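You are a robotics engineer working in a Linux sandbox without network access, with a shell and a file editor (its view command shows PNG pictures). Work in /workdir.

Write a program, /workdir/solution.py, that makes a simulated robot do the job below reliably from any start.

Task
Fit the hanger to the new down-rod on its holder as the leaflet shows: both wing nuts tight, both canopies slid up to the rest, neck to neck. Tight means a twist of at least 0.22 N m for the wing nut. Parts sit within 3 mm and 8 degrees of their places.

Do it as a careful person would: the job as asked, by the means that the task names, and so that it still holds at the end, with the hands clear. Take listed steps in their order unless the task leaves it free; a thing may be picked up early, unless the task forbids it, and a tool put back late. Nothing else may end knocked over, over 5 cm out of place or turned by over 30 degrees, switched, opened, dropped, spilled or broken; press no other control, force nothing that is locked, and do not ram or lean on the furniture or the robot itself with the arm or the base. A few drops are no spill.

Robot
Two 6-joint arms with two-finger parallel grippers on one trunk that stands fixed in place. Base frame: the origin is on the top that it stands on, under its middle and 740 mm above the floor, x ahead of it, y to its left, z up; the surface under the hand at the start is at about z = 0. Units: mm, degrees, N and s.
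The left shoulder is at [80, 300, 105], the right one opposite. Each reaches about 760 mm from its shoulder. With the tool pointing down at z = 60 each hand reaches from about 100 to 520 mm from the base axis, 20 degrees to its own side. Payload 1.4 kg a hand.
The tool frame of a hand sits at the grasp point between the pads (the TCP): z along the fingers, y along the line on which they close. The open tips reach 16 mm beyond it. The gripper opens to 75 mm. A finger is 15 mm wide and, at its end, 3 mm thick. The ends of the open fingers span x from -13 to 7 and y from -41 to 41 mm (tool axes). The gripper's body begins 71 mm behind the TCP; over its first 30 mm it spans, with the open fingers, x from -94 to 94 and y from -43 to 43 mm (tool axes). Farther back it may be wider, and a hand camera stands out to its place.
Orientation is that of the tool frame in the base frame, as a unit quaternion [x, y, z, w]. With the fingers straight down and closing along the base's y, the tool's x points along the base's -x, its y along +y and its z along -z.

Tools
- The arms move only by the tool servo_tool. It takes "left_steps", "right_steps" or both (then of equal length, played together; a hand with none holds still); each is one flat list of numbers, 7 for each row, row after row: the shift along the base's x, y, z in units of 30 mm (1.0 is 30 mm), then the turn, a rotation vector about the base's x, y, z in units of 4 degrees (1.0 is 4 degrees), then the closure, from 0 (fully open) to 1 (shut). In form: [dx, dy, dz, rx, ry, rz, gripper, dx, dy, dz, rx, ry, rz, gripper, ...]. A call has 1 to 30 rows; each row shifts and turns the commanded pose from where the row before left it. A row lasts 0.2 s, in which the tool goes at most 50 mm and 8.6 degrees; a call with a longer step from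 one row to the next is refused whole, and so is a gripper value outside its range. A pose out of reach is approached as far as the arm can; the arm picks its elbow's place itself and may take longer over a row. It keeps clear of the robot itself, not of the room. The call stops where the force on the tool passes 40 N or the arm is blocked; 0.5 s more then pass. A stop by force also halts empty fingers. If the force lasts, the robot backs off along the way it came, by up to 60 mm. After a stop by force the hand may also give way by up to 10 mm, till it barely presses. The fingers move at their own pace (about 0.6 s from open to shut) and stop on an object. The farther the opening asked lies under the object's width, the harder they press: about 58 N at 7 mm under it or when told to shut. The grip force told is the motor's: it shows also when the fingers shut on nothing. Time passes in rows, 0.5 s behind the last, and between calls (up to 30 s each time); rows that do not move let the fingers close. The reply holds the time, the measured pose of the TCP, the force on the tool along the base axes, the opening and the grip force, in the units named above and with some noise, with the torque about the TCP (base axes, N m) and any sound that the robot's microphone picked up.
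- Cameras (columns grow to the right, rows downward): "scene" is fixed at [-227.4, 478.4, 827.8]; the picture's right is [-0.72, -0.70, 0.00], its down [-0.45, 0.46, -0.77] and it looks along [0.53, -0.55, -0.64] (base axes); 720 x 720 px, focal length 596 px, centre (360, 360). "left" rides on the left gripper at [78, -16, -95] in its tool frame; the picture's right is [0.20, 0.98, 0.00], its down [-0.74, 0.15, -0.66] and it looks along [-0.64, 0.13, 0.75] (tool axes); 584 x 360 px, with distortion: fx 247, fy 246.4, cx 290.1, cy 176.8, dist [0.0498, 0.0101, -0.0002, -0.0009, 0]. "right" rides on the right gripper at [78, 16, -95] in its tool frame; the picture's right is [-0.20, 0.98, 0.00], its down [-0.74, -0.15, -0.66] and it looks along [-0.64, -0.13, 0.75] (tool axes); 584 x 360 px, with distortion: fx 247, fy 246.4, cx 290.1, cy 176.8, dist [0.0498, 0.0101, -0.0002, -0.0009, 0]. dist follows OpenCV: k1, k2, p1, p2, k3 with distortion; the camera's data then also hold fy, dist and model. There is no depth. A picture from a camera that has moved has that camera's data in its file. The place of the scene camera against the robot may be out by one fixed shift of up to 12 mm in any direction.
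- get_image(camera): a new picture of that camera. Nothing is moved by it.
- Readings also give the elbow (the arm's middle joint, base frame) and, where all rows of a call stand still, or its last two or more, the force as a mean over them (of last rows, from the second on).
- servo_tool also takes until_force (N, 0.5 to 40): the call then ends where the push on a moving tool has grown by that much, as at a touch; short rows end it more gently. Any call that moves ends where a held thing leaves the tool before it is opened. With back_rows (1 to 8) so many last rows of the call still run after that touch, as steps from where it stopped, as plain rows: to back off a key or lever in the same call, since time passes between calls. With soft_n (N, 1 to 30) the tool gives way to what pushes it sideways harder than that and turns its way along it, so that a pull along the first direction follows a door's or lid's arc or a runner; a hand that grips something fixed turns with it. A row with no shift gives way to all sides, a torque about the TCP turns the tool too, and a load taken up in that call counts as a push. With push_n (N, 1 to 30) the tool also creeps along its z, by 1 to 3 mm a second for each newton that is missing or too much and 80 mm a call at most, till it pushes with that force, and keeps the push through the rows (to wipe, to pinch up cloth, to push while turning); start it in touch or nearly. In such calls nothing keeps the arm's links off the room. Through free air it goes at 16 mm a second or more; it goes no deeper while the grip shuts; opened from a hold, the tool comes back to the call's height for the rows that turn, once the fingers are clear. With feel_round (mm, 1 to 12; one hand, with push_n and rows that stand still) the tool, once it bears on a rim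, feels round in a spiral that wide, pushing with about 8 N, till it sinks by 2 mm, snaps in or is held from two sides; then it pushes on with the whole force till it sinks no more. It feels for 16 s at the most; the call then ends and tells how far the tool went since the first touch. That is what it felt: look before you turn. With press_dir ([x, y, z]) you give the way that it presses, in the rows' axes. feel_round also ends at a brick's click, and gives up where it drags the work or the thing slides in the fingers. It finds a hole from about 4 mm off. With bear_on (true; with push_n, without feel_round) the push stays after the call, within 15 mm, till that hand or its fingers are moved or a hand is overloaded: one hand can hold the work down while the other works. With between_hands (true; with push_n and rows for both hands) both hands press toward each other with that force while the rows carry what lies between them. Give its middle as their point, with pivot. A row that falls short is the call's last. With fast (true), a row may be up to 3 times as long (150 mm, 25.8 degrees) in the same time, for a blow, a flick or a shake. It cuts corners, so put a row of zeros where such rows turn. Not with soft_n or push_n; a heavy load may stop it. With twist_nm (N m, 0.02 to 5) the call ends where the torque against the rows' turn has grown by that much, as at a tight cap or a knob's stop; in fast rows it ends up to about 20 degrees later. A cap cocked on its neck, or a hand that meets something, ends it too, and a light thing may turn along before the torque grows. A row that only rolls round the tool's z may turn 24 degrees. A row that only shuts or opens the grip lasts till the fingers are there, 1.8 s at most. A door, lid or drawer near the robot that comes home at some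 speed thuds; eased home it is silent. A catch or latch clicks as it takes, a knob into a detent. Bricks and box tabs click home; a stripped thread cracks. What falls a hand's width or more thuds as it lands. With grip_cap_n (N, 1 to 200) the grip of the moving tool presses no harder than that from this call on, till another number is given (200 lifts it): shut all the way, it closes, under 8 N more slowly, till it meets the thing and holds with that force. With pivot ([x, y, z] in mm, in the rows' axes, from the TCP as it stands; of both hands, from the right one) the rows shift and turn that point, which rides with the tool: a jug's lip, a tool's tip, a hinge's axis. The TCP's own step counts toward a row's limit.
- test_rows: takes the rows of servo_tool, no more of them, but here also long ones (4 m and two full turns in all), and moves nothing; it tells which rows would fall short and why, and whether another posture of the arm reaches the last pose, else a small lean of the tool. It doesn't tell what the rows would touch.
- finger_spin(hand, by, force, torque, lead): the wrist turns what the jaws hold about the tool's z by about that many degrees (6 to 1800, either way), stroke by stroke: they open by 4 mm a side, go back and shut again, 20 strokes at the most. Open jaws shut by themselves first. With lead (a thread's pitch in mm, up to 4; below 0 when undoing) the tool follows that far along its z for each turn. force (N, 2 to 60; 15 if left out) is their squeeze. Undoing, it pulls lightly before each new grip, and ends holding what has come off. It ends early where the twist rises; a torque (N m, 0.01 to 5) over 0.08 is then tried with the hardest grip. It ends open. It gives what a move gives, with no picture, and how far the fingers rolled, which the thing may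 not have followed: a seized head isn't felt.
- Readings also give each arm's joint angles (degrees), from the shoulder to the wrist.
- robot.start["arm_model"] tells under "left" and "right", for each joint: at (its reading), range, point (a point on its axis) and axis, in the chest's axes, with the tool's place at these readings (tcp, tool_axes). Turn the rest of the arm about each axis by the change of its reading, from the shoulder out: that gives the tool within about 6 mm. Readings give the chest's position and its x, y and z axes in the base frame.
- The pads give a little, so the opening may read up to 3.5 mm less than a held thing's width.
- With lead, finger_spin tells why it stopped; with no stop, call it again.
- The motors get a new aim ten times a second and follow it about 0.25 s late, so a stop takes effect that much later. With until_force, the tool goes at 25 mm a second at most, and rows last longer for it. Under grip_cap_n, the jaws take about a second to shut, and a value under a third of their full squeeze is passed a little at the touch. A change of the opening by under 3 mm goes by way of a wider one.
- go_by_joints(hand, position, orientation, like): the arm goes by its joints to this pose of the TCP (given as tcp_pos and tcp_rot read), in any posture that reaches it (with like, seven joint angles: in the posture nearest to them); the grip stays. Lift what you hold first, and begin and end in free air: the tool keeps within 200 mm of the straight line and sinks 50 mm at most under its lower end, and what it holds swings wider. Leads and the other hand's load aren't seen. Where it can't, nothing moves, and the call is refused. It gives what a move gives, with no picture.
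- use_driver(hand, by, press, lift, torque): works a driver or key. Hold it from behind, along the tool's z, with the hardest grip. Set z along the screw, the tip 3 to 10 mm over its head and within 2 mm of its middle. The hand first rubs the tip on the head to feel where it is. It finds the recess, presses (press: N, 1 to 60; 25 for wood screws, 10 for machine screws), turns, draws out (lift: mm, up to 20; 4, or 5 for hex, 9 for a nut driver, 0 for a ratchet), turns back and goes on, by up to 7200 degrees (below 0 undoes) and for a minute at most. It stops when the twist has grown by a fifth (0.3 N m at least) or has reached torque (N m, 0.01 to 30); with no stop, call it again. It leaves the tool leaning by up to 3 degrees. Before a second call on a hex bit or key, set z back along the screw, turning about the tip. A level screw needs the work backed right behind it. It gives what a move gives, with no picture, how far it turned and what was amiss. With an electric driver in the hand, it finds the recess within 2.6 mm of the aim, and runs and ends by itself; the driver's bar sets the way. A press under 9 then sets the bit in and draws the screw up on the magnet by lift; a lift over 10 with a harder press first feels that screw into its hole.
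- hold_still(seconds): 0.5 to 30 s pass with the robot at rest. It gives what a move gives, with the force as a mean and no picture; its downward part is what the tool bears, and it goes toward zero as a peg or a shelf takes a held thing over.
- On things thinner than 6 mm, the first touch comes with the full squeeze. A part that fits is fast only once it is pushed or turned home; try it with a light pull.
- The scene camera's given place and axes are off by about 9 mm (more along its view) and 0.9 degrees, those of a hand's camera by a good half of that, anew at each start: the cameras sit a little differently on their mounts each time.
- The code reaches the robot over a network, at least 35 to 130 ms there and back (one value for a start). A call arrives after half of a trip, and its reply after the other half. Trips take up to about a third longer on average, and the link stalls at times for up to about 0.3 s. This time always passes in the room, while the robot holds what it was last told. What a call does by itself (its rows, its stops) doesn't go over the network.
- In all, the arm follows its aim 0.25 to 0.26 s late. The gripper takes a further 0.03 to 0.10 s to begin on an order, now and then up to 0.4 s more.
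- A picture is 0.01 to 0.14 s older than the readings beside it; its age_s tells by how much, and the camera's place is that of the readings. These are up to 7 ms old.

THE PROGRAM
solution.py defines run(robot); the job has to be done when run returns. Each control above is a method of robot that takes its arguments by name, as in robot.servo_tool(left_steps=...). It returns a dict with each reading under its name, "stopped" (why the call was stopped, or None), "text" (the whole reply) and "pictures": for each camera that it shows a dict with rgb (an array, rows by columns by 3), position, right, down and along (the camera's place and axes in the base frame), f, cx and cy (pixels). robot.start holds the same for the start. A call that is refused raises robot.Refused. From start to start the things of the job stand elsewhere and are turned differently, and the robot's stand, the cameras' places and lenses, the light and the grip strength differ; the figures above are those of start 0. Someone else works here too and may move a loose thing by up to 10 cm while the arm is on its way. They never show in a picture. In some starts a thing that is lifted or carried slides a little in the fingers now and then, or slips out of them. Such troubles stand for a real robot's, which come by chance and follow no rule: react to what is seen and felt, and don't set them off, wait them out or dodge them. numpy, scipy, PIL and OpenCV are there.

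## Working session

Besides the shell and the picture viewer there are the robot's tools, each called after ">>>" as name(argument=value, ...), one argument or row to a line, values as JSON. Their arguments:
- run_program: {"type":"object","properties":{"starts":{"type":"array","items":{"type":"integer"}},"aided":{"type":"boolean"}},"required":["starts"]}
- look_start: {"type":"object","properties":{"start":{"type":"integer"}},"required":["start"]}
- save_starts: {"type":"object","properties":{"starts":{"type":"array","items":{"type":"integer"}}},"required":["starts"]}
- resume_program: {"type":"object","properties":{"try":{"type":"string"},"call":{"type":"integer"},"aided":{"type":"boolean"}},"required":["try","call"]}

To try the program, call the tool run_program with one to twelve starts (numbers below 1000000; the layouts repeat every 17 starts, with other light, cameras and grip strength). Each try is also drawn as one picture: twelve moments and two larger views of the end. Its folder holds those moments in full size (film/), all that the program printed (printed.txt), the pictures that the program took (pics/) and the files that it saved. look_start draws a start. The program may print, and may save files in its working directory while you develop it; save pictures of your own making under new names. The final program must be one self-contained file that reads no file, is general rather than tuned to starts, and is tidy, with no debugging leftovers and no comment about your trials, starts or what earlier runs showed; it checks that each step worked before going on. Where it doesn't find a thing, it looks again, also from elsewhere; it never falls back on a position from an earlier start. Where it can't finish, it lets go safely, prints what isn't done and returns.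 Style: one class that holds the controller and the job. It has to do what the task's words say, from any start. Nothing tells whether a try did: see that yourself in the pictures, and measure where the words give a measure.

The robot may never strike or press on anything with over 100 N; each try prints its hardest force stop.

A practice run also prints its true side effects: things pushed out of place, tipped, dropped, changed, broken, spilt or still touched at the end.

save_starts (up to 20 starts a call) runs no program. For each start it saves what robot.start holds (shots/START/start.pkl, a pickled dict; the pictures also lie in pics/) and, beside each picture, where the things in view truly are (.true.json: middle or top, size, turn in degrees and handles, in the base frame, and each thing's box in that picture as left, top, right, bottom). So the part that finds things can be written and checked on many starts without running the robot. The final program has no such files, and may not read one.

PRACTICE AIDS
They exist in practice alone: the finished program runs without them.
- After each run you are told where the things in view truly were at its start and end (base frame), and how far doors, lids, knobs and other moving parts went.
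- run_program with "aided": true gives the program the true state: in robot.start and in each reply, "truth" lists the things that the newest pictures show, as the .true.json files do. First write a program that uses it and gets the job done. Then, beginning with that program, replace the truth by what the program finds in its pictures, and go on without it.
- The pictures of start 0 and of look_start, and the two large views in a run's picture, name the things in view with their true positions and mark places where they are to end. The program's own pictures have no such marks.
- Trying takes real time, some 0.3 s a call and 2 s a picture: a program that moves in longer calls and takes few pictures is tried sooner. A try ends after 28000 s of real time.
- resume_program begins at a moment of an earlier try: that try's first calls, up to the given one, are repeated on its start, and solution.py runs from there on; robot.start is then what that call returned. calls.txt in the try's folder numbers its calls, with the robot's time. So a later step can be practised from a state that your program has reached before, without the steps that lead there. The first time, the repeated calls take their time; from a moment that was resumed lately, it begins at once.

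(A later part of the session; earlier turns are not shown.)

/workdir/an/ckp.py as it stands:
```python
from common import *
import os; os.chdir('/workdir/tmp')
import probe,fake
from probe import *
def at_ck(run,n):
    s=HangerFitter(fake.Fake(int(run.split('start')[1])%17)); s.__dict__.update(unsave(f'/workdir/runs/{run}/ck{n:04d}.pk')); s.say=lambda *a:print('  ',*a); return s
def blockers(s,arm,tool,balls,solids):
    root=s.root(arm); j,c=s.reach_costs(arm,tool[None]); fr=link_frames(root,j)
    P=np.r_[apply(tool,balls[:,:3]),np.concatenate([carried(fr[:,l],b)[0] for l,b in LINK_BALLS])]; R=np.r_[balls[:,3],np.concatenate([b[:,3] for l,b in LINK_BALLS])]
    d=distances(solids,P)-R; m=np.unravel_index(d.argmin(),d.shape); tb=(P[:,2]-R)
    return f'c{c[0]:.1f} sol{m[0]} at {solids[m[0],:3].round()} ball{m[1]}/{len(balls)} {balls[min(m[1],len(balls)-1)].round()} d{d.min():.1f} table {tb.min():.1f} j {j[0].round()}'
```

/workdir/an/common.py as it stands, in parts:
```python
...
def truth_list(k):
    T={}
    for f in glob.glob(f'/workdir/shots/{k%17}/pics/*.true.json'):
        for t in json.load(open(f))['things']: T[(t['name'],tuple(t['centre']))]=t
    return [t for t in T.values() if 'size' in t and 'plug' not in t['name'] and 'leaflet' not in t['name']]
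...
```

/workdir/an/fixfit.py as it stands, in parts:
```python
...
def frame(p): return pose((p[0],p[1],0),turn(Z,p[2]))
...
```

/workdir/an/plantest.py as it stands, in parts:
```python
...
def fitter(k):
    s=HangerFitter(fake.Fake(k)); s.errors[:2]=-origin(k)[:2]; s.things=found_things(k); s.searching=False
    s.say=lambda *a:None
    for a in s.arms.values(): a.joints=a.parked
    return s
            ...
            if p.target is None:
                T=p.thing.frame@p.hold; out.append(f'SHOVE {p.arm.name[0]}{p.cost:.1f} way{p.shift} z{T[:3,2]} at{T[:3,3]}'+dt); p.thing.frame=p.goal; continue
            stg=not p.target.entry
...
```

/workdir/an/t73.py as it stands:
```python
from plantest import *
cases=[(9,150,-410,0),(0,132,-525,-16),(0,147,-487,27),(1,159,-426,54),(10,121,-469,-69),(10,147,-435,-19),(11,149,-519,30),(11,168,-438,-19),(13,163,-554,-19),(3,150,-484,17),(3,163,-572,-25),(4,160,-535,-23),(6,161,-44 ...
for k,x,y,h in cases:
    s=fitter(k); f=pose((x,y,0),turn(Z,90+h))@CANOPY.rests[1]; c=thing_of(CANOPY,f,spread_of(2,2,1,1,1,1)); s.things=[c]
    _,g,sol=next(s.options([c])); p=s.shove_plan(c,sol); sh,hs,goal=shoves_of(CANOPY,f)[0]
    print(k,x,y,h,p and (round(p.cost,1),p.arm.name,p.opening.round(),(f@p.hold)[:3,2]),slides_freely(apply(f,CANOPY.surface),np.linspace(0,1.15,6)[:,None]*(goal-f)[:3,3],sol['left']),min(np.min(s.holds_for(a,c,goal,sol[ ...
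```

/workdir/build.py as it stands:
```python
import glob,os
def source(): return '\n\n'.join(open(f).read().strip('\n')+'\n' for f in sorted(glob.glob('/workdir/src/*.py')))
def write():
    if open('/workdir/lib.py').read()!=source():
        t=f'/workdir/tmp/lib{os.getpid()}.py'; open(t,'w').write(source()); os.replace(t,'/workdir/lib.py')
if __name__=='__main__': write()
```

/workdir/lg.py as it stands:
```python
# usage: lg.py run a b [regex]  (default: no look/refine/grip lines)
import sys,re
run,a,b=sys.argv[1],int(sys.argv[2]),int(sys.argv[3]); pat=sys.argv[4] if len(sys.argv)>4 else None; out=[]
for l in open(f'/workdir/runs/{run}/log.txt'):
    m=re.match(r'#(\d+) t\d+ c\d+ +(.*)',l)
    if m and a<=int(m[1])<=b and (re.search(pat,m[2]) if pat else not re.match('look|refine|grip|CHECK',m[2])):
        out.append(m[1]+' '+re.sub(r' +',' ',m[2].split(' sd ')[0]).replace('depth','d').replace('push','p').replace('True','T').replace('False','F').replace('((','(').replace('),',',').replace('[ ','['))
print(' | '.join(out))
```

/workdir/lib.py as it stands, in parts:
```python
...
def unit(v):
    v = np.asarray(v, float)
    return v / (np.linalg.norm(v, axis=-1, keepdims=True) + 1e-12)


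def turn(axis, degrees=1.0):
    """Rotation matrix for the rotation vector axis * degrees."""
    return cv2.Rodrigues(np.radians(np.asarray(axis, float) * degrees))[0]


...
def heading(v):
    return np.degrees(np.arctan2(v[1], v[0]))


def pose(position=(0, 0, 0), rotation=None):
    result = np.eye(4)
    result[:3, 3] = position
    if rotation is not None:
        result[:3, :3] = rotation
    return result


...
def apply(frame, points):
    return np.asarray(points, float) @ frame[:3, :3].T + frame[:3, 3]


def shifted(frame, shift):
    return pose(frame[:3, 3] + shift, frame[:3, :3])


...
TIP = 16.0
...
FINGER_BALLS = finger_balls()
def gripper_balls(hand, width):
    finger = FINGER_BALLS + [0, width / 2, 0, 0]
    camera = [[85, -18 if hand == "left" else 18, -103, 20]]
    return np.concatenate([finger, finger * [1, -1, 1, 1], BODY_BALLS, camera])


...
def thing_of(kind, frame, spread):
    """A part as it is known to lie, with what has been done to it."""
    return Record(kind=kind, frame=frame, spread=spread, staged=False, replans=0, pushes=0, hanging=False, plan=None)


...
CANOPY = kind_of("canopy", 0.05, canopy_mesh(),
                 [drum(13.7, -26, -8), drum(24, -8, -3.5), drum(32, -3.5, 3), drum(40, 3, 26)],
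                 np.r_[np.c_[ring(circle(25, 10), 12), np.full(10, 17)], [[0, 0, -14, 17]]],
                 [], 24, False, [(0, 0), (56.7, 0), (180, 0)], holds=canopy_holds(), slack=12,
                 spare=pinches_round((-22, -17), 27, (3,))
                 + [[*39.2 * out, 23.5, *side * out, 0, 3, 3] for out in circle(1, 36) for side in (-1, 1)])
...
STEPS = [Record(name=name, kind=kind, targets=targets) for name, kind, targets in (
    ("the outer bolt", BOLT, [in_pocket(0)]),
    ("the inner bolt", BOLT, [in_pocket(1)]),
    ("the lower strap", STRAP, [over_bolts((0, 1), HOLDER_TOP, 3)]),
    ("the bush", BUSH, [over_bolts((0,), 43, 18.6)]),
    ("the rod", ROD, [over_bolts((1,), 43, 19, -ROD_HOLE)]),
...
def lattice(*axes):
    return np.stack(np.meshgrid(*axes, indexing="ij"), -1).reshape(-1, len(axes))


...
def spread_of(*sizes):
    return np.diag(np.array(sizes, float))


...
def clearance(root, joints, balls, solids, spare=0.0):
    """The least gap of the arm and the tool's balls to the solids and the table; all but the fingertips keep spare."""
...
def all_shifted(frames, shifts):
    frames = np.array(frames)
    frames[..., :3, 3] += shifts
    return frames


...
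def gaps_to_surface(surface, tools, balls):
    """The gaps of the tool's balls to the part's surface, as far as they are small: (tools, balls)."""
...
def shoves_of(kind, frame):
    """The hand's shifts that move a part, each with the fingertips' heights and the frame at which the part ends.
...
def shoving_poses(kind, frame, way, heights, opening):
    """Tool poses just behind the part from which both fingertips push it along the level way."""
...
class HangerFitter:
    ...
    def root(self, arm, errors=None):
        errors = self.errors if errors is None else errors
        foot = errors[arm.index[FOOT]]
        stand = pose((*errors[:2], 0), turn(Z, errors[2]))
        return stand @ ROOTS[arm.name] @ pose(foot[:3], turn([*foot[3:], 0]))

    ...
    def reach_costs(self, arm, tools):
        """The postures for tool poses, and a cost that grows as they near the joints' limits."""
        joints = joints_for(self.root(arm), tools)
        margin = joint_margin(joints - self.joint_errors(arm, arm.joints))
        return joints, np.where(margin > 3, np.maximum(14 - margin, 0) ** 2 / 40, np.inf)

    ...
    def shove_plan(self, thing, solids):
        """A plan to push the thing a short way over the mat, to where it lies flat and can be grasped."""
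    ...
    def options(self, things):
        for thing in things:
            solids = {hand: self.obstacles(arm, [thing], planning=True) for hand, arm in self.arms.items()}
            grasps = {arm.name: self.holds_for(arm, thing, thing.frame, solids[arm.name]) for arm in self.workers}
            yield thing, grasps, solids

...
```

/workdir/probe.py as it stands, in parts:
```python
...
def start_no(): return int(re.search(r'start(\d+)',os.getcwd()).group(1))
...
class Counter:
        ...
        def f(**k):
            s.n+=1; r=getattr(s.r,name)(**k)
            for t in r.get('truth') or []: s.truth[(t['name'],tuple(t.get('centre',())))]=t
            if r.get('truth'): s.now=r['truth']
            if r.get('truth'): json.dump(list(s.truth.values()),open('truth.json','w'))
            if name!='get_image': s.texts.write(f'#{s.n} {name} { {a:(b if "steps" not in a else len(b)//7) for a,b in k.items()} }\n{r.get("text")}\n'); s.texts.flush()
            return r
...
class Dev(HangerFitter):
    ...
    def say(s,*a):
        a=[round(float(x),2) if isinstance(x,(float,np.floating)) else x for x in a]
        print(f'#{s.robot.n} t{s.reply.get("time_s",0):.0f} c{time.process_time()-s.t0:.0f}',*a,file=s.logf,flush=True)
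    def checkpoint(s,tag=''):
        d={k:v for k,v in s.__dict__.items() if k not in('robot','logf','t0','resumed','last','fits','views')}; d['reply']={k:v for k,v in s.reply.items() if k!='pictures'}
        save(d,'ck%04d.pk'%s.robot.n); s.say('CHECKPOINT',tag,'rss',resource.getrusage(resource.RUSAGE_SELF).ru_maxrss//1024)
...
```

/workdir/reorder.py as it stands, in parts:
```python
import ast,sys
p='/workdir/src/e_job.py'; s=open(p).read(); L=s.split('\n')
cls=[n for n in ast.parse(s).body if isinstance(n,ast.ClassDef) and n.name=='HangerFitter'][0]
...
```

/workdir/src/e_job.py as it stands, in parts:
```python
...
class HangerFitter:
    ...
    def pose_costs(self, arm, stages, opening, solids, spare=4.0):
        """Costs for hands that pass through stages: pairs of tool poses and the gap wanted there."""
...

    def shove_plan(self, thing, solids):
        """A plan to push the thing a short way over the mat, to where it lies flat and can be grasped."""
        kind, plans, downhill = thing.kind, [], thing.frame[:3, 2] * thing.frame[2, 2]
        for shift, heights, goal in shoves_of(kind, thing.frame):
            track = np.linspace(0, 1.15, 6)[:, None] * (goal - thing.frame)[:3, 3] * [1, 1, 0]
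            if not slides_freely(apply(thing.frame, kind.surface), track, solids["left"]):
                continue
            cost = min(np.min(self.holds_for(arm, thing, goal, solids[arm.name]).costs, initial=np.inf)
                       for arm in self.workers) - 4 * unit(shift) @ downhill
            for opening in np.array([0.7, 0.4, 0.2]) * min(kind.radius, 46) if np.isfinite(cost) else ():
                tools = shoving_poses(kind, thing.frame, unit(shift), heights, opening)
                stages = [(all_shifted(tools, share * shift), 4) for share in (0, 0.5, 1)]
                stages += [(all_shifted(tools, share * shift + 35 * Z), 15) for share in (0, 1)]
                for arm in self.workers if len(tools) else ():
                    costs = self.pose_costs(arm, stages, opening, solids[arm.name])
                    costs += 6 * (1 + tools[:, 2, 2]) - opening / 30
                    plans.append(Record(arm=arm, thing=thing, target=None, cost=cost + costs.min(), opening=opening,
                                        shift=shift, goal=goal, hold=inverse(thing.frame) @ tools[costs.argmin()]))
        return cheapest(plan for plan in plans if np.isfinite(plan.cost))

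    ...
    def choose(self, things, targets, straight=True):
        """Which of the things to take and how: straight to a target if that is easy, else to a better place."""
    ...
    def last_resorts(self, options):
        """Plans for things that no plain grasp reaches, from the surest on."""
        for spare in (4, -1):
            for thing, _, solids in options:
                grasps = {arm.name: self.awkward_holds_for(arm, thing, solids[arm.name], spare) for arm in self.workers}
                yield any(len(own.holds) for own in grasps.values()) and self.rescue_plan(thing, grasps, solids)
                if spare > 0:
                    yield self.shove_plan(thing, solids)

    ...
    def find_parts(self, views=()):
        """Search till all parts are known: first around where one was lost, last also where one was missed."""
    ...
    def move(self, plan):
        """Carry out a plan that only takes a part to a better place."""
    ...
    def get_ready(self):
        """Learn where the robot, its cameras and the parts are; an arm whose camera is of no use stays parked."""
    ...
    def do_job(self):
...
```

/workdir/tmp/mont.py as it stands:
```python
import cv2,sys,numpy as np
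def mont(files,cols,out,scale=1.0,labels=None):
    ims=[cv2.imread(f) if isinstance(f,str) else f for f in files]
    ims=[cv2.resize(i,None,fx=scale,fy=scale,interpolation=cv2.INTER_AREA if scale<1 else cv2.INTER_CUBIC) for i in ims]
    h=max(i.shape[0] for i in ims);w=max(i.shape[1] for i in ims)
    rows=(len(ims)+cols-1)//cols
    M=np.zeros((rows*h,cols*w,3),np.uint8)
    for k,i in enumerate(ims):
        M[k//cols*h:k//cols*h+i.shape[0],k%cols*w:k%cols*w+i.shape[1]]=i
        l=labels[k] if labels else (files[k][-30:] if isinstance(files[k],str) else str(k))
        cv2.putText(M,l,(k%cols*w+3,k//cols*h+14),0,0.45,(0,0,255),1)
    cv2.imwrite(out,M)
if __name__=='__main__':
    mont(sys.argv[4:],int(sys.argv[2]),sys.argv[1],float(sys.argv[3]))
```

```bash
cd /workdir/an; cat > t74.py <<'E'
from plantest import *
from ckp import blockers
for k,x,y,h in [(9,150,-410,0),(0,147,-487,27),(13,163,-554,-19)]:
    s=fitter(k); f=pose((x,y,0),turn(Z,90+h))@CANOPY.rests[1]; c=thing_of(CANOPY,f,spread_of(2,2,1,1,1,1)); s.things=[c]
    _,g,sol=next(s.options([c])); sh,hs,goal=shoves_of(CANOPY,f)[0]; a=s.arms['right']
    for t in shoving_poses(CANOPY,f,unit(sh),hs,18):
      if t[0,2]>0.2:
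        print(k,t[:3,2],t[0,0].round(1),t[:3,3].round(),blockers(s,a,t,gripper_balls('right',18),sol['right'])[:75],'||',blockers(s,a,shifted(t,sh),gripper_balls('right',18),sol['right'])[:75])
E
python t74.py | tr -s ' '
```

```text
9 [ 0.26 -0. -0.97] -1.0 [ 161. -410. 74.] cinf sol31 at [ 236. -435. 162.] ball276/296 [-84. -36. -78. 16.] d-27.1 || cinf sol25 at [ 130. -157. 215.] ball282/296 [-31. 36. -78. 16.] d-14.0 
9 [ 0.5 -0. -0.87] -0.9 [ 160. -410. 73.] cinf sol31 at [ 236. -435. 162.] ball112/296 [-86. 13. -56. 3.] d-12.2 || c0.0 sol25 at [ 130. -157. 215.] ball281/296 [-57. 36. -78. 16.] d-14.0 
9 [ 0.71 -0. -0.71] -0.7 [ 164. -410. 72.] c0.0 sol25 at [ 130. -157. 215.] ball308/296 [ 85. 18. -103. 20.] d-1 || c0.0 sol25 at [ 130. -157. 215.] ball280/296 [-84. 36. -78. 16.] d-14.0 
9 [ 0.5 -0. -0.87] 0.9 [ 201. -410. 76.] cinf sol25 at [ 130. -157. 215.] ball308/296 [ 85. 18. -103. 20.] d-2 || cinf sol25 at [ 130. -157. 215.] ball279/296 [ -4. -36. -78. 16.] d-14.0 
9 [ 0.26 -0. -0.97] 1.0 [ 178. -410. 75.] cinf sol25 at [ 130. -157. 215.] ball308/296 [ 85. 18. -103. 20.] d-1 || cinf sol25 at [ 130. -157. 215.] ball279/296 [ -4. -36. -78. 16.] d-14.0 
0 [ 0.23 0.12 -0.97] -0.9 [ 157. -482. 74.] cinf sol31 at [ 236. -435. 162.] ball276/296 [-84. -36. -78. 16.] d-27.1 || cinf sol31 at [ 236. -435. 162.] ball276/296 [-84. -36. -78. 16.] d8.2 ta
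0 [ 0.45 0.23 -0.87] -0.8 [ 156. -482. 73.] cinf sol31 at [ 236. -435. 162.] ball257/296 [-86. -33. -56. 3.] d-18.0 || cinf sol10 at [ 72. -540. 39.] ball79/296 [ 6. 18. -16. 1.] d7.8 tab
0 [ 0.63 0.32 -0.71] -0.6 [ 160. -481. 72.] c0.0 sol31 at [ 236. -435. 162.] ball257/296 [-86. -33. -56. 3.] d1.1 ta || c0.0 sol10 at [ 72. -540. 39.] ball79/296 [ 6. 18. -16. 1.] d5.7 tab
0 [ 0.45 0.23 -0.87] 0.8 [ 192. -464. 76.] cinf sol32 at [ 258. -435. 540.] ball295/296 [ 85. 18. -103. 20.] d-0 || cinf sol10 at [ 72. -540. 39.] ball233/296 [-49. -25. -33. 2.] d0.5 ta
0 [ 0.23 0.12 -0.97] 0.9 [ 172. -475. 75.] cinf sol32 at [ 258. -435. 540.] ball295/296 [ 85. 18. -103. 20.] d-9 || cinf sol10 at [ 72. -540. 39.] ball213/296 [-33. -18. -16. 1.] d3.7 ta
13 [ 0.24 -0.08 -0.97] -0.9 [ 173. -558. 74.] cinf sol31 at [ 236. -435. 162.] ball281/296 [-57. 36. -78. 16.] d-34.0 || cinf sol31 at [ 236. -435. 162.] ball280/296 [-84. 36. -78. 16.] d-3.8 t
13 [ 0.47 -0.16 -0.87] -0.8 [ 173. -557. 73.] cinf sol31 at [ 236. -435. 162.] ball112/296 [-86. 13. -56. 3.] d-20.4 || c0.0 sol10 at [ 72. -540. 39.] ball227/296 [ 6. -22. -24. 1.] d19.1 t
13 [ 0.67 -0.23 -0.71] -0.7 [ 177. -559. 72.] c0.0 sol31 at [ 236. -435. 162.] ball119/296 [-86. 33. -56. 3.] d-12.6 || c0.0 sol4 at [ 37. -486. 56.] ball295/296 [ 85. 18. -103. 20.] d-1.
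13 [ 0.47 -0.16 -0.87] 0.8 [ 211. -570. 76.] cinf sol32 at [ 258. -435. 540.] ball295/296 [ 85. 18. -103. 20.] d-5 || cinf sol10 at [ 72. -540. 39.] ball257/296 [-86. -33. -56. 3.] d0.5 ta
13 [ 0.24 -0.08 -0.97] 0.9 [ 189. -563. 75.] cinf sol32 at [ 258. -435. 540.] ball295/296 [ 85. 18. -103. 20.] d-1 || cinf sol31 at [ 236. -435. 162.] ball295/296 [ 85. 18. -103. 20.] d4.
```

```bash
cd /workdir; python setm.py <<'E'
def shoving_poses(kind, frame, way, heights, opening):
    """Tool poses just behind the part from which the fingertips push it along the level way.

    Tips that are far apart stand square to the way; nearly shut ones may come from any side.
    """
    surface, balls, tools = apply(frame, kind.surface), gripper_balls("left", opening)[:2 * len(FINGER_BALLS)], []
    attitudes = lattice([0], np.arange(-45, 61, 15), (0, 180))
    if opening < 10:
        attitudes = lattice(np.arange(0, 360, 30), (15, 35, 50, 62), np.arange(0, 360, 45))
    for yaw, tilt, roll in attitudes:
        axes = turn(Z, heading(way) + yaw) @ turn(Y, 180 + tilt) @ turn(Z, roll)
        tips = balls[balls[:, 2] == TIP, :3] @ axes.T
        for height in filter(lambda height: height < surface[:, 2].max() - 4, heights):
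            tool = pose((*(frame[:3, 3] - tips.mean(0))[:2], height - tips[:, 2].min()), axes)
            line = all_shifted([tool] * 32, -2.5 * np.arange(32)[:, None] * way)
            near = np.flatnonzero(gaps_to_surface(surface, line, balls).min(1) < 4)
            if 0 < len(near) and near[-1] < 31:
                tools.append(line[near[-1] + 1])
    return np.reshape(tools, (-1, 4, 4))
E
cd an; time python t73.py; cat > t75.py <<'E'
from plantest import *
for k,x,y,h in [(9,150,-410,0),(0,147,-487,27),(13,163,-554,-19)]:
    s=fitter(k); f=pose((x,y,0),turn(Z,90+h))@CANOPY.rests[1]; c=thing_of(CANOPY,f,spread_of(2,2,1,1,1,1)); s.things=[c]
    _,g,sol=next(s.options([c])); p=s.shove_plan(c,sol)
    if not p: continue
    t=f@p.hold; b=gripper_balls('left',p.opening)[:2*len(FINGER_BALLS)]; g=gaps_to_surface(apply(f,CANOPY.surface),shifted(t,3*unit(p.shift))[None],b)[0]
    print(t[:3].round(2).tolist(),b[g.argmin()],apply(t,b[g.argmin(),:3]))
E
python t75.py
```

```text
9 150 -410 0 None True 0.7
0 132 -525 -16 None False 0.7
0 147 -487 27 (np.float64(4.9), 'right', np.float64(9.0), array([ 0.68,  0.35, -0.64])) True 0.7
1 159 -426 54 None True 0.9
10 121 -469 -69 None False 99.0
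10 147 -435 -19 None True 99.0
11 149 -519 30 (np.float64(3.4), 'right', np.float64(9.0), array([ 0.57, -0.  , -0.82])) True 0.8
11 168 -438 -19 None True 0.7
13 163 -554 -19 (np.float64(4.8), 'right', np.float64(9.0), array([ 0.43,  0.38, -0.82])) True 1.0
3 150 -484 17 (np.float64(3.6), 'right', np.float64(9.0), array([ 0.55,  0.17, -0.82])) True 0.8
3 163 -572 -25 (np.float64(4.1), 'right', np.float64(9.0), array([ 0.47,  0.33, -0.82])) True 1.2
4 160 -535 -23 (np.float64(4.0), 'right', np.float64(9.0), array([ 0.46,  0.35, -0.82])) True 1.2
6 161 -449 -33 None True 0.7
9 149 -624 6 (np.float64(4.3), 'right', np.float64(9.0), array([ 0.57,  0.06, -0.82])) True 1.7
9 163 -505 18 (np.float64(4.6), 'right', np.float64(9.0), array([ 0.55,  0.18, -0.82])) True 1.8
9 119 -501 35 None False 1.8
[[-0.57, -0.45, 0.68, 163.63], [-0.29, 0.89, 0.35, -478.52], [-0.77, -0.0, -0.64, 71.19]] [  5.6   -5.33 -16.     0.81] [ 151.93 -490.48   77.19]
[[0.03, -0.9, 0.43, 175.05], [-0.91, 0.15, 0.38, -568.77], [-0.41, -0.41, -0.82, 75.18]] [-11.71   9.65   2.     0.  ] [ 166.91 -555.84   74.37]
real	0m18.676s
user	0m18.084s
sys	0m0.129s
```

```bash
cd /workdir/an; cat > t74.py <<'E'
from plantest import *
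from ckp import blockers
for k,x,y,h in [(9,150,-410,0),(6,161,-449,-33),(11,168,-438,-19)]:
    s=fitter(k); f=pose((x,y,0),turn(Z,90+h))@CANOPY.rests[1]; c=thing_of(CANOPY,f,spread_of(2,2,1,1,1,1)); s.things=[c]
    _,g,sol=next(s.options([c])); sh,hs,goal=shoves_of(CANOPY,f)[0]; a=s.arms['right']; T=shoving_poses(CANOPY,f,unit(sh),hs,9); b=gripper_balls('right',9)
    S=[0*Z,sh/2,sh,35*Z,sh+35*Z]; G=[];C=[]
    for d in S:
        j,cst=s.reach_costs(a,all_shifted(T,d)); G.append(clearance(s.root(a),j,b,sol['right'])); C.append(cst)
    G=np.array(G); ok=np.isfinite(C).all(0); m=np.where(ok,G.min(0),-99)
    for i in np.argsort(-m)[:3]: print(k,T[i,:3,2],T[i,:3,0],G[:,i].round(),blockers(s,a,shifted(T[i],S[G[:,i].argmin()]),b,sol['right'])[:80])
E
python t74.py | tr -s ' '
```

```text
9 [ 0.66 0.38 -0.64] [-0.75 0.39 -0.54] [-1. 15. 5. 1. 29.] c0.0 sol31 at [ 236. -435. 162.] ball119/296 [-86. 28. -56. 3.] d-1.1 table 
9 [ 0.76 0.44 -0.47] [-0.64 0.45 -0.62] [ 6. -0. -4. 7. 28.] c0.0 sol10 at [ 72. -540. 39.] ball263/296 [ 6. -28. -56. 3.] d-3.9 table 
9 [ 0.66 0.38 -0.64] [-0.56 -0.32 -0.77] [-4. -7. 4. 1. 11.] c0.0 sol4 at [ 37. -486. 56.] ball295/296 [ 85. 18. -103. 20.] d-7.0 tab
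6 [ 0.68 0.35 -0.64] [-0.73 0.42 -0.54] [ 3. 15. 5. 7. 36.] c0.0 sol31 at [ 236. -435. 162.] ball119/296 [-86. 28. -56. 3.] d3.0 table 5
6 [ 0.68 0.35 -0.64] [ 0.45 -0.89 0. ] [ 2. 2. 2. 9. 16.] c1.0 sol10 at [ 72. -540. 39.] ball281/296 [-57. 36. -78. 16.] d1.9 table 5
6 [ 0.68 0.35 -0.64] [-0.45 0.89 -0. ] [ 4. 2. 2. 5. 34.] c0.0 sol10 at [ 72. -540. 39.] ball249/296 [ 6. -25. -44. 3.] d1.6 table 5
11 [ 0.87 0.17 -0.47] [-0.46 0.63 -0.62] [ 1. -1. -4. 5. 29.] c0.0 sol10 at [ 72. -540. 39.] ball263/296 [ 6. -28. -56. 3.] d-3.9 table 
11 [ 0.75 0.15 -0.64] [-0.58 0.61 -0.54] [-5. 13. 6. 2. 31.] c0.0 sol31 at [ 236. -435. 162.] ball119/296 [-86. 28. -56. 3.] d-5.0 table 
11 [ 0.56 0.11 -0.82] [0.43 0.8 0.41] [ 0. -4. -10. 5. -10.] c1.8 sol25 at [ 130. -157. 215.] ball295/296 [ 85. 18. -103. 20.] d-9.8 ta
```

```bash
cd /workdir; python - <<'E'
def edit(p,*pairs):
    s=open(p).read()
    for a,b in pairs:
        assert s.count(a)==1,(s.count(a),a); s=s.replace(a,b)
    open(p,'w').write(s)
edit('src/d_planning.py',('def shoving_poses(kind, frame, way, heights, opening):','def shoving_poses(kind, frame, way, heights, opening, chance):'),
('lattice(np.arange(0, 360, 30), (15, 35, 50, 62), np.arange(0, 360, 45))','np.c_[chance.normal(0, 60, 600), chance.uniform((15, 0), (65, 360), (600, 2))]'))
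edit('src/e_job.py',('def shove_plan(self, thing, solids):','def shove_plan(self, thing, solids, spare):'),
('np.array([0.7, 0.4, 0.2]) * min(kind.radius, 46) if','(*np.array([0.7, 0.4]) * min(kind.radius, 46), 4) if'),
('heights, opening)\n','heights, opening, self.chance)\n'),
('costs = self.pose_costs(arm, stages, opening, solids[arm.name])','costs = self.pose_costs(arm, stages, opening, solids[arm.name], spare)'),
('''                if spare > 0:
                    yield self.shove_plan(thing, solids)''','''                yield self.shove_plan(thing, solids, spare)'''))
edit('src/d_planning.py',('if opening < 10:','if opening <= 4:'))
E
cd an; sed -i 's/p=s.shove_plan(c,sol)/p=s.shove_plan(c,sol,4) or s.shove_plan(c,sol,-1)/' t73.py; time python t73.py | cut -c1-60 | paste - -
cat > ../test_canopy.py <<'E'
import sys; sys.path.insert(0,'/workdir')
from probe import *
import traceback
def run(robot):
    s=Dev(robot); k=start_no(); s.troubles=0; s.patience=10; s.test_push=0
    try:
        if k==1205: s.do_job(); s.say('END')
        else:
            s.get_ready()
            c=[t for t in s.things if t.kind is CANOPY and t.frame[2,2]<0.8][0]
            s.checkpoint('ready')
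            if k%17==9: p=s.choose([c],STEPS[-1].targets,False)
            else: p=s.shove_plan(c,next(s.options([c]))[2],4)
            s.say('hold',c.frame@p.hold); s.move(p); s.find_parts()
            print([(t.frame[:3,3],t.frame[2,2]) for t in s.things if t.kind is CANOPY])
    except Exception: s.say(traceback.format_exc()); print(traceback.format_exc()[-300:])
    print('fitted',sum(map(bool,s.fitted)),'troubles',s.troubles)
E
(python plantest.py 0 1 2 3 4 5 6 7 8 > ../tmp/o1 & sleep 2; python plantest.py 9 10 11 12 13 14 15 16 > ../tmp/o2; wait); cat ../tmp/o1 ../tmp/o2 | cut -c1-420
```

```text
0 bolt l0.8>[AWK w7.8/16.8 tilt49 lean-0 lead0.0 left0]|bush l2.2>|WAY nopy r0.5> 13.6
1  nut l0.1>[AWK w38.6/47.6 tilt35 lean-1 lead-0.0 left0]|nopy r1.8> 10.5
2 bolt l5.1|bush l2.1>|WAY nopy r0.4>|SHOVE r-2.2 way[-32.    -0.06   0.  ] z[-0. -0. -1.] at[-134.15 -153.5    22.  ](25s)| nut r17.5>(29s)[AWK w38.6/47.6 tilt4 lean-1 lead0.2 left80]| nut r8.0>(27s)[AWK w38.6/47.6 tilt2 lean-0 lead0.0 left40]|nopy r5.3 87.3
3 rod r2.6>| nut l0.7>[AWK w3.6/17.6 tilt37 lean-6 lead0.0 left0]| nut l4.5|nopy r1.7>|nopy r2.2>[AWK w3.0/25.0 tilt62 lean48 lead-0.0 left58] 15.7
4 bolt l4.2|trap l4.9|nopy r3.7> 6.6
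5 WAY nopy r1.2>|WAY reel l0.6> 9.1
6 WAY nopy r1.1>|WAY  nut l1.4>(8s)[AWK w3.6/12.6 tilt48 lean7 lead0.3 left0]|rod r1.0>|nopy l2.2> 21.8
7 bolt r4.2|WAY nopy r1.7>|reel r4.1|nopy r1.4>|nopy r4.7>|nopy r4.4* 11.3
8 WAY nopy r1.9>| nut l4.6 8.4
9  nut l0.1>[AWK w38.6/47.6 tilt34 lean-2 lead0.1 left0]|nopy r1.7>|nopy r3.6>[AWK w3.0/25.0 tilt38 lean-24 lead0.1 left56] 17.3
10 WAY nopy r1.3>| nut r0.4>[AWK w3.6/17.6 tilt44 lean0 lead0.0 left0]|nopy r4.6>|nopy r4.4* 14.2
11 bolt l4.2|WAY nopy r0.4>| nut l4.8> 10.4
12 reel l0.0>[AWK w40.0/49.0 tilt43 lean0 lead-0.0 left0]| nut l7.0*|nopy r1.4> 9.0
13 WAY nopy r2.1>|nopy r2.1>|nopy l1.5> 12.3
14 bolt l4.3|nopy r3.2>|nopy r4.1 5.9
15 bolt l5.1|WAY nopy r0.4>|reel l2.4>[AWK w40.0/49.0 tilt46 lean-10 lead-0.3 left0]|SHOVE r-2.1 way[ 29.88 -11.44   0.  ] z[ 0. -0. -1.] at[-150.84  -27.43   22.  ](28s)| nut l2.8>| nut l3.1> 43.2
16 rod r1.1>|nopy r3.2>|nopy r0.4> 9.1
Traceback (most recent call last):
  File "/workdir/an/t73.py", line 6, in <module>
    print(k,x,y,h,p and (round(p.cost,1),p.arm.name,p.opening.round(),(f@p.hold)[:3,2]),slides_freely(apply(f,CANOPY.surface),np.linspace(0,1.15,6)[:,None]*(goal-f)[:3,3],sol['left']),min(np.min(s.holds_for(a,c,goal,sol[a.name]).costs,initial=99) for a in s.workers).round(1))
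                                                    ^^^^^^^^^^^^^^^
AttributeError: 'int' object has no attribute 'round'

real	0m2.864s
user	0m2.701s
sys	0m0.078s
```

```bash
cd /workdir; mv src src_new; cp -r src_028 src; cd an; sed 's/way{p.shift}/way{p.way}/; s/p.thing.frame=p.goal; continue/p.thing.frame=nearest_rest(p.thing.kind,shifted(p.thing.frame,SHOVE*p.way)); continue/' plantest.py > plantest_old.py; (python plantest_old.py 0 1 2 3 6 > ../tmp/o3 & sleep 2; python plantest_old.py 9 10 12 15 > ../tmp/o4; wait); cd ..; rm -r src; mv src_new src; python build.py; cat tmp/o3 tmp/o4 | cut -c1-420; grep -h "PLAN wing\|PLAN shove\|TROUBLE" runs/025_start1022/log.txt | cut -c1-150; cd an; sed -i 's/p.opening.round()/round(p.opening)/' t73.py; python t73.py | cut -c1-60 | paste - -
```

```text
0 bolt l4.7>[AWK w7.8/16.8 tilt12 lean-3 lead0.0 left0]|bush l2.2>|WAY nopy r0.5> 7.3
1  nut l0.4>[AWK w38.6/47.6 tilt33 lean1 lead0.3 left0]|nopy r1.8> 7.6
2 bolt l5.1|bush l2.1>|WAY nopy r0.4>|SHOVE r-2.2 way[-1. -0.  0.] z[ 0. -0. -1.] at[-135.6 -153.5   22. ]| nut r15.8>(22s)[AWK w38.6/47.6 tilt11 lean-2 lead0.3 left70]| nut l4.0>(23s)[AWK w38.6/47.6 tilt36 lean0 lead0.0 left20]|nopy r5.3 53.6
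3 rod r2.6>| nut l0.6>[AWK w3.6/12.6 tilt30 lean-6 lead0.0 left0]| nut l4.5|nopy r1.7>|nopy r2.2>[AWK w3.0/15.0 tilt37 lean36 lead0.0 left58] 10.5
6 WAY nopy r1.1>|WAY  nut l1.2>[AWK w3.6/12.6 tilt32 lean7 lead0.0 left0]|rod r1.1>|nopy l2.2> 13.4
9  nut l0.1>[AWK w38.6/47.6 tilt27 lean-5 lead0.0 left0]|nopy r1.7>|nopy r11.8>[AWK w3.0/25.0 tilt35 lean-15 lead0.3 left56] 8.6
10 WAY nopy r1.3>| nut r0.2>[AWK w3.6/12.6 tilt39 lean-2 lead0.0 left0]|nopy r4.6>|nopy r4.4* 8.1
12 reel l1.1>[AWK w40.0/49.0 tilt45 lean-8 lead0.3 left0]| nut l7.0*|nopy r1.4> 6.3
15 bolt l5.1|WAY nopy r0.4>|reel l0.7>[AWK w40.0/49.0 tilt44 lean-2 lead0.3 left0]|SHOVE r-2.1 way[ 0.93 -0.36  0.  ] z[-0.  0. -1.] at[-150.79  -27.44   22.  ]| nut l2.8>| nut l3.1> 16.3
#306 t606 c104 PLAN shove strap right -2.2 [-1.  0.  0.]
#380 t736 c118 TROUBLE Missing washer
#460 t873 c132 PLAN wing nut right 1.34 9.2 False 38.6 [0. 0. 1.] [  0. -64.  76.] 150
#627 t1196 c207 PLAN wing nut right 15.58 0.0 True 38.6 [0.34 0.   0.94] [-300.      0.     11.47] 0
#643 t1259 c211 TROUBLE Missing wing nut
#689 t1365 c306 PLAN wing nut right 18.16 0.0 True 38.6 [0. 0. 1.] [-260.     60.      8.95] 0
#705 t1428 c367 PLAN wing nut right 6.02 0.0 True 38.6 [0. 0. 1.] [-260.     60.     12.76] 0
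#721 t1489 c423 PLAN wing nut left 2.02 0.0 True 38.6 [0. 0. 1.] [-300.    120.     11.36] 0
#724 t1531 c424 TROUBLE Missing wing nut
#740 t1565 c482 PLAN wing nut left 10.01 0.0 True 38.6 [0. 0. 1.] [-300.    120.     12.79] 0
#756 t1629 c542 PLAN wing nut right 6.13 0.0 True 38.6 [0. 0. 1.] [-280.    120.     12.76] 0
#773 t1698 c545 TROUBLE Missing wing nut
#791 t1736 c606 PLAN wing nut right 8.02 0.0 True 38.6 [0. 0. 1.] [-300.    200.     12.95] 0
#806 t1796 c609 PLAN wing nut right 2.72 9.2 False 38.6 [0. 0. 1.] [ 0.  0. 76.] 120
9 150 -410 0 (np.float64(5.8), 'right', 4, array([ 0.73,  0.	0 132 -525 -16 None False 0.7
0 147 -487 27 (np.float64(3.5), 'right', 4, array([ 0.53,  0	1 159 -426 54 (np.float64(4.4), 'right', 4, array([ 0.65,  0
10 121 -469 -69 None False 99.0	10 147 -435 -19 None True 99.0
11 149 -519 30 (np.float64(3.6), 'right', 4, array([ 0.52,  	11 168 -438 -19 (np.float64(7.1), 'right', 4, array([ 0.81, 
13 163 -554 -19 (np.float64(3.7), 'right', 4, array([ 0.52, 	3 150 -484 17 (np.float64(3.3), 'right', 4, array([ 0.41,  0
3 163 -572 -25 (np.float64(4.1), 'right', 4, array([ 0.59,  	4 160 -535 -23 (np.float64(3.9), 'right', 4, array([ 0.52, -
6 161 -449 -33 (np.float64(5.3), 'right', 4, array([ 0.55,  	9 149 -624 6 (np.float64(4.0), 'right', 4, array([ 0.39, -0.
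9 163 -505 18 (np.float64(4.5), 'right', 4, array([ 0.52,  0	9 119 -501 35 None False 1.8
```

```bash
cd /workdir; python lg.py 025_start1022 625 810 'PLAN|TROUBLE|found|grip|refine|any way' | cut -c1-190 | tr -s ' '; for r in runs/02[1-5]*; do k=${r##*start}; if [ $((k%17)) = 2 ]; then echo $r $(grep -c "PLAN wing nut.*True" $r/log.txt); fi; done; cat runs/028_start1192/printed.txt; tail -1 runs/028_start1192/calls.txt
```

```text
627 PLAN wing nut right 15.58 0.0 T 38.6 [0.34 0. 0.94] [-300. 0. 11.47] 0 | 629 refine wing nut T 0.35 84 [0.28 -0.07 0.17 -0.5 -0.08 -3.12] [-36.52 66.4 6.47] T(-37 66 6) E(0.5 0.4 0.5) | 
runs/022_start512 2
runs/023_start682 1
runs/024_start852 3
runs/025_start1022 7
Setback with the bush: the bush is not where it should be.
Setback with the inner washer: the washer has slipped.
Setback with the outer wing nut: the wing nut is not where it should be.
Setback with the outer wing nut: the arm was stopped on its way.
Setback with the outer wing nut: the wing nut is not where it should be.
The hanger and both canopies are fitted.
925 1637.0 s get_image
```

```bash
cd /workdir; awk -F'[# ]' '$2>=625 && $2<=810' runs/025_start1022/log.txt | grep -E 'PLAN|TROUBLE|found|grip|refine|any way' | tr -s ' ' | sed 's/ t[0-9]* c[0-9]*//; s/sd \[[^]]*\]//' | cut -c1-170; cat an/show.py
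```

```text
#627 PLAN wing nut right 15.58 0.0 True 38.6 [0.34 0. 0.94] [-300. 0. 11.47] 0
#629 refine wing nut True 0.35 84 [ 0.28 -0.07 0.17 -0.5 -0.08 -3.12] [-36.52 66.4 6.47] T(-37 66 6) E(0.5 0.4 0.5)
#631 refine wing nut True 0.41 89 [-0.21 -0.93 0.87 0.59 -0.72 2.96] [-36.74 65.49 7.29] T(-37 66 6) E(0.3 -0.5 1.3)
#637 grip False [((0.06), 91), ((0.05), 54), ((0.44), 114)] [0. 0. 0. 0. 0. 0.]  T(-26 58 6) E(-14.7 9.6 41.3)
#639 grip False [((0.05), 68), ((0.03), 62), ((0.03), 79)] [0. 0. 0. 0. 0. 0.]  T(-26 58 6) E(-275.4 -58.4 22.5)
#643 refine wing nut False 0.0 84 [0. 0. 0. 0. 0. 0.] [-301.07 0.6 7.44] T(-26 58 6) E(-275.1 -57.4 1.4)
#643 TROUBLE Missing wing nut
#689 any way up 0.25 0.82 41.51 135.66
#689 found wing nut [-26.67 57.87 7.37] 0.82 True
#689 PLAN wing nut right 18.16 0.0 True 38.6 [0. 0. 1.] [-260. 60. 8.95] 0
#691 refine wing nut True 0.69 72 [ 0.26 0.44 -0.91 0.17 0.57 -0.79] [-26.42 58.3 6.48] T(-26 58 6) E(-0.4 0.3 0.5)
#693 refine wing nut True 0.42 126 [-0.26 -0.07 0.15 0.32 0.16 0.2 ] [-26.51 58.25 6.67] T(-26 58 6) E(-0.5 0.2 0.7)
#698 grip True [((0.96), 118)] [-0.77 -0.98 -0.16 3.89 0.71 2.6 ]  T(-29 56 45) E(-0.3 -0.0 0.6)
#701 grip True [((0.95), 116)] [ 0.05 -0.02 0.02 -0.02 0.11 0.13]  T(-264 58 25) E(0.1 0.1 -0.1)
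#705 refine wing nut True 0.61 73 [-1.19 3.67 -0.3 0.08 -0.74 -2.39] [-261.84 62.7 7.41] T(-263 64 6) E(1.2 -1.3 1.4)
#705 PLAN wing nut right 6.02 0.0 True 38.6 [0. 0. 1.] [-260. 60. 12.76] 0
#707 refine wing nut True 0.54 78 [-1.65 0.24 -0.04 0.14 0.41 -1.77] [-262.4 62.69 7.36] T(-263 64 6) E(0.6 -1.3 1.4)
#709 refine wing nut True 0.35 78 [-0.47 -0.24 -0.15 -0.05 0.42 -3.68] [-262.91 62.44 7.23] T(-263 64 6) E(0.1 -1.6 1.2)
#714 grip True [((0.93), 144)] [-1.52 -0.4 -1.51 -0.73 31.1 -3.79]  T(-266 72 46) E(-0.8 -0.1 2.0)
#715 PLAN aside wing nut 12.53 True [-260. 60. 12.35] [-0.36 0.79 0.5 ]
#717 grip True [((0.85), 146)] [ 0.03 0.02 0.05 0.09 0.57 -0.07]  T(-259 59 27) E(0.2 -0.9 0.8)
#721 refine wing nut True 0.37 93 [-1.35 4.78 1.36 -1.94 0.17 -1.27] [-261.37 64.72 8.61] T(-263 70 6) E(1.6 -5.3 2.6)
#721 PLAN wing nut left 2.02 0.0 True 38.6 [0. 0. 1.] [-300. 120. 11.36] 0
#724 refine wing nut False 0.26 111 [-0.13 2.7 -0.64 -0.41 -0.81 -3.76] [-261.37 64.72 8.61] T(-263 70 6) E(1.6 -5.3 2.6)
#724 TROUBLE Missing wing nut
#740 found wing nut [-263.16 69.45 6.38] 0.91 False
#740 PLAN wing nut left 10.01 0.0 True 38.6 [0. 0. 1.] [-300. 120. 12.79] 0
#743 refine wing nut True 0.73 71 [ 0.27 -0.21 0.21 0.01 -0.02 -0.55] [-262.89 69.25 6.54] T(-263 70 6) E(0.1 -0.7 0.5)
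#745 refine wing nut True 0.88 109 [-0.05 -0.08 0.11 0.04 0.03 -0.05] [-263.1 69.25 6.57] T(-263 70 6) E(-0.1 -0.8 0.6)
#750 grip True [((0.91), 125)] [-1.73 0.16 -0.81 0.76 2.12 0.27]  T(-270 88 42) E(-0.5 0.8 0.9)
#752 grip True [((0.92), 126)] [ 0.01 -0.03 -0.01 -0.02 0.17 0.03]  T(-300 121 29) E(-1.7 0.9 1.3)
#756 refine wing nut True 0.42 70 [-6.57 -7.06 0.24 -0.52 0.24 -2.14] [-305.96 113.9 7.5 ] T(-307 111 6) E(1.0 2.9 1.5)
#756 PLAN wing nut right 6.13 0.0 True 38.6 [0. 0. 1.] [-280. 120. 12.76] 0
#759 refine wing nut True 0.44 122 [-0.68 -2.48 -0.47 2.06 -1.99 -0.6 ] [-306.63 111.49 7.12] T(-307 111 6) E(0.4 0.5 1.1)
#761 refine wing nut True 0.49 139 [ 0.25 0.31 -0.13 3.84 -1.99 0.94] [-306.59 111.46 7.16] T(-307 111 6) E(0.4 0.5 1.2)
#767 grip True [((0.25), 116), ((0.21), 116), ((0.26), 137)] [ 7.28 -0.54 4.56 0.54 6.15 -10.32]  T(-301 121 7) E(-15.5 -32.5 28.1)
#769 grip False [((0.06), 102), ((0.17), 138), ((0.16), 157)] [ 0. 0. 0. 0. -0. 0.]  T(-301 121 7) E(14.3 3.7 20.9)
#773 refine wing nut False 0.05 71 [ 0.88 -4.13 0. 0.49 0.12 6.87] [-286.52 123.95 8.7 ] T(-304 115 6) E(17.5 8.9 2.7)
#773 TROUBLE Missing wing nut
#791 found wing nut [-305.47 114.88 6.36] 0.88 False
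#791 PLAN wing nut right 8.02 0.0 True 38.6 [0. 0. 1.] [-300. 200. 12.95] 0
#793 refine wing nut True 0.85 107 [1.78 0.43 0.49 0. 0.01 0.04] [-303.78 115.26 6.72] T(-304 115 6) E(0.2 0.3 0.7)
#795 refine wing nut True 0.77 149 [ 0.17 0.24 -0.05 0.06 0.1 0.41] [-303.61 115.42 6.64] T(-304 115 6) E(0.4 0.4 0.6)
#800 grip True [((0.77), 152)] [-0.46 -0.39 -0.42 -0.71 1.47 -0.11]  T(-317 91 35) E(0.8 0.0 0.7)
#802 grip True [((0.81), 152)] [-0.04 0.1 -0.14 0.17 0.35 -0.08]  T(-300 199 32) E(-0.1 -0.4 0.4)
#806 refine wing nut True 0.91 74 [ 5.34 -4.15 -0.13 1.09 0.86 3.23] [-294.49 195.29 8.69] T(-294 195 9) E(-0.5 0.3 -0.3)
#806 PLAN wing nut right 2.72 9.2 False 38.6 [0. 0. 1.] [ 0. 0. 76.] 120
#809 refine wing nut True 0.93 109 [-0.9 -0.02 0.28 -0.24 0.3 0.04] [-294.68 195.22 8.75] T(-294 195 9) E(-0.7 0.2 -0.2)
# usage: show.py run n1 n2 ... [r=half size mm] [full]   (overlay of load / nearest thing)
from common import *
from probe import unsave,origin
def view_of(run,n):
    v=unsave(f'/workdir/runs/{run}/v{int(n):04d}.pk'); v.rgb=cv2.imdecode(v.jpg,1); v.fields={}; c=v.camera; v.camera=inverse(v.tool)@c; v.hidden=gripper_mask(v,np.eye(4),v.width); v.camera=c; return v
def tile(run,n,r=30,size=300,full=False,overlay=True,at=None):
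    v=view_of(run,n); v.hidden=None; F=placed(finger_mesh(v.width),v.tool); S=joined(BENCH_MESH,F)
    near=[t for t in v.things if np.linalg.norm(t.frame[:3,3]-v.tool[:3,3])<(400 if full else 100)+t.kind.radius]
    sp=3 if full else 2; P=joined(*[placed(t.kind.mesh,t.frame) for t in near]) if near else None
    L=[outline(v,P,np.eye(4),S,spacing=sp) if P else None,outline(v,F,np.eye(4),P,spacing=sp+1),None,outline(v,BENCH_MESH,np.eye(4),joined(F,P) if P else F,spacing=sp+1)] if overlay else []
    if full: im=draw(v,L,size/584,gamma=.8)
    else: im=zoom(v,np.array(at,float) if at is not None else apply(v.tool,[0,0,18]),r,L,size=size,gamma=.8)
    cv2.putText(im,str(n),(3,14),0,.5,(0,0,255),1); return im
if __name__=='__main__':
    o=dict(a.split('=') for a in sys.argv[1:] if '=' in a); ims=[]; full='full' in sys.argv
    for a in sys.argv[1:]:
        if 'start' in a: run=a
        elif a.isdigit():
            for ov in ((0,1) if 'both' in sys.argv else (not 'plain' in sys.argv,)): ims.append(tile(run,a,float(o.get('r',30)),int(o.get('s',700 if full else 340)),full,ov,eval(o.get('at','None'))))
    cv2.imwrite('/workdir/tmp/a.png',grid(ims,int(o.get('c',2 if full else 4))))
```

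```bash
cd /workdir; sed -n '/^def nut_mesh/,/^$/p;/^def reel_mesh/,/^$/p;/^def bolt_mesh/,/^$/p;/^def turn(/,/^$/p;/^def identify/,/^$/p;/^def any_way_up/,/^$/p' src/*.py; cd an; python - <<'E'
from common import *
for name in ('wing nut','rubber reel','brass bush','hanger bolt','wide washer'):
    print(name,[(k,t['tilt'],t['centre'][2]) for k in range(17) for t in truth_list(k) if t['name']==name and t['tilt']>2])
E
grep -h "PLAN .* True" ../runs/02[2-5]*/log.txt | awk '{print $5,$6,$7,$8,$9,$10,$11}' | sed 's/left\|right//; s/ [0-9.]* 0.0 True//; s/\[.*//' | sort | uniq -c
```

```text
def turn(axis, degrees=1.0):
    """Rotation matrix for the rotation vector axis * degrees."""
    return cv2.Rodrigues(np.radians(np.asarray(axis, float) * degrees))[0]

def bolt_mesh():
    return joined(lathe([(0, -21), (7.45, -21), (7.45, -16.1), (0, -16.1)], STEEL, 6),
                  lathe([(3.85, -16.1), (3.85, 20.1), (3.1, 20.9), (0, 20.9)], STEEL, 14))

def reel_mesh():
    return lathe([(6.9, -8.6), (20.1, -8.6), (20.1, -7.6), (15.6, -2), (15.6, 2), (20.1, 7.6), (20.1, 8.6),
                  (6.9, 8.6), (6.9, -8.6), (20.1, -8.6)], RUBBER, 28)

def nut_mesh():
    edge = np.array([[7.3, -7.8], [18.4, 0.1], [19.3, 5.7], [17.2, 8.8], [12.1, 8.2], [5.9, -0.7]])
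    middle = edge * 0 + edge.mean(0)
    wing = loft([ring(middle, -1.8), ring(edge, -1.8), ring(edge, 1.8), ring(middle, 1.8)], BRASS)
    return joined(tube(7.55, 4.3, -8.7, -0.4, BRASS, 18),
                  *[placed(wing, pose(rotation=turn(Z, angle) @ turn(X, 90))) for angle in (0, 180)])

def identify(views, kind, proposal, around):
    """The best fit of the part's edges near the proposed poses, resting flat or leaning on something."""
    views, fits = views_on(views, kind, proposal.frames[0], around, 3 + int(kind.radius / 45)), []
    shift, yaw = 2.2 + kind.corners.max(0) / 12, min(8, 300 / kind.radius)
    tries = [(frame, False, 0.85 if number else 1.0) for number, frame in enumerate(proposal.frames)
             if proposal.scores[number] > 0.6 * proposal.score]
    balls = apply(proposal.frames[0], kind.balls[:, :3]) + 0.5 * Z
    if (distances(WOODEN_SOLIDS, balls) < kind.balls[:, 3] + 4).any():
        tries += [(shifted(proposal.frames[0], lift * Z), True, 0.8) for lift in (0, 5)]
    for frame, leaning, trust in tries if views else ():
        if leaning:
            spread = seen_from(frame, spread_of(*shift[:2], 4, 18, min(14, 350 / kind.radius), yaw))
            frame, spread = locate(views, kind, frame, spread, around, 1).frame, spread / 3
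        else:
            spread = np.c_[seen_from(frame, spread_of(*shift, 0, 0, 0))[:, :3] * [[1], [1], [0.15], [1], [1], [1]],
                           spread_of(0, 0, 0, 0.5, 0.5, yaw / trust ** 4)[:, 3:]]
        fits.append(locate(views, kind, frame, spread, around, 1))
        fits[-1].leaning, fits[-1].merit = leaning, trust * fits[-1].support * fits[-1].share
        if fits[-1].share > 0.8:
            break
    return max(fits, key=lambda found: found.merit, default=None)

def any_way_up(views, kind, place, around):
    """The best fit of a part that has fallen or rolled, and may lie in any attitude near this place."""
    steps, tries = lattice(*[np.arange(-8, 8.1, 2)] * 2, (-2, 1, 4), *[[0]] * 3), []
    for rotation in Rotation.random(max(900 // len(kind.symmetries), 60), random_state=0).as_matrix():
        corners = kind.corners[::3] @ rotation.T + place * [1, 1, 0]
        frame = pose((*place[:2], (ground_under(corners) - corners[:, 2]).max()), rotation)
        lines = [outline(view, kind.mesh, frame, spacing=4) for view in views]
        count = sum(len(line.points) for line in lines if line)
        scores = trial_scores(views, lines, frame, steps, 1.5) / np.sqrt(count + 1)
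        tries.append((scores.max(), shifted(frame, steps[scores.argmax(), :3])))
    fits = [locate(views, kind, frame, spread_of(2, 2, 2, 12, 12, 12), around, 1)
            for _, frame in sorted(tries, key=lambda entry: -entry[0])[:10]]
    best = max(fits, key=lambda found: found.support * found.share)
    best = locate(views, kind, best.frame, spread_of(1, 1, 1, 4, 4, 4), around, 1)
    best.leaning = True
    return best

wing nut [(2, 123, 6.0)]
rubber reel [(1, 14, 14.0), (14, 12, 13.0)]
brass bush []
hanger bolt [(6, 94, 5.0)]
wide washer [(2, 22, 13.0), (6, 22, 13.0)]
      1 aside canopy 0.0 True 
      1 aside rod 0.0 True 
      1 aside wing nut 10.0 True 
      2 aside wing nut 12.0 True 
      1 aside wing nut 12.53 True 
      2 aside wing nut 14.0 True 
      1 aside wing nut 2.0 True 
      1 aside wing nut 6.0 True 
      1 aside wing nut 6.07 True 
      3 bolt  7.8 
      2 bush  13.0 
      5 canopy  3.0 
      5 reel  40.0 
     11 wing nut  3.6
     29 wing nut  38.6
```

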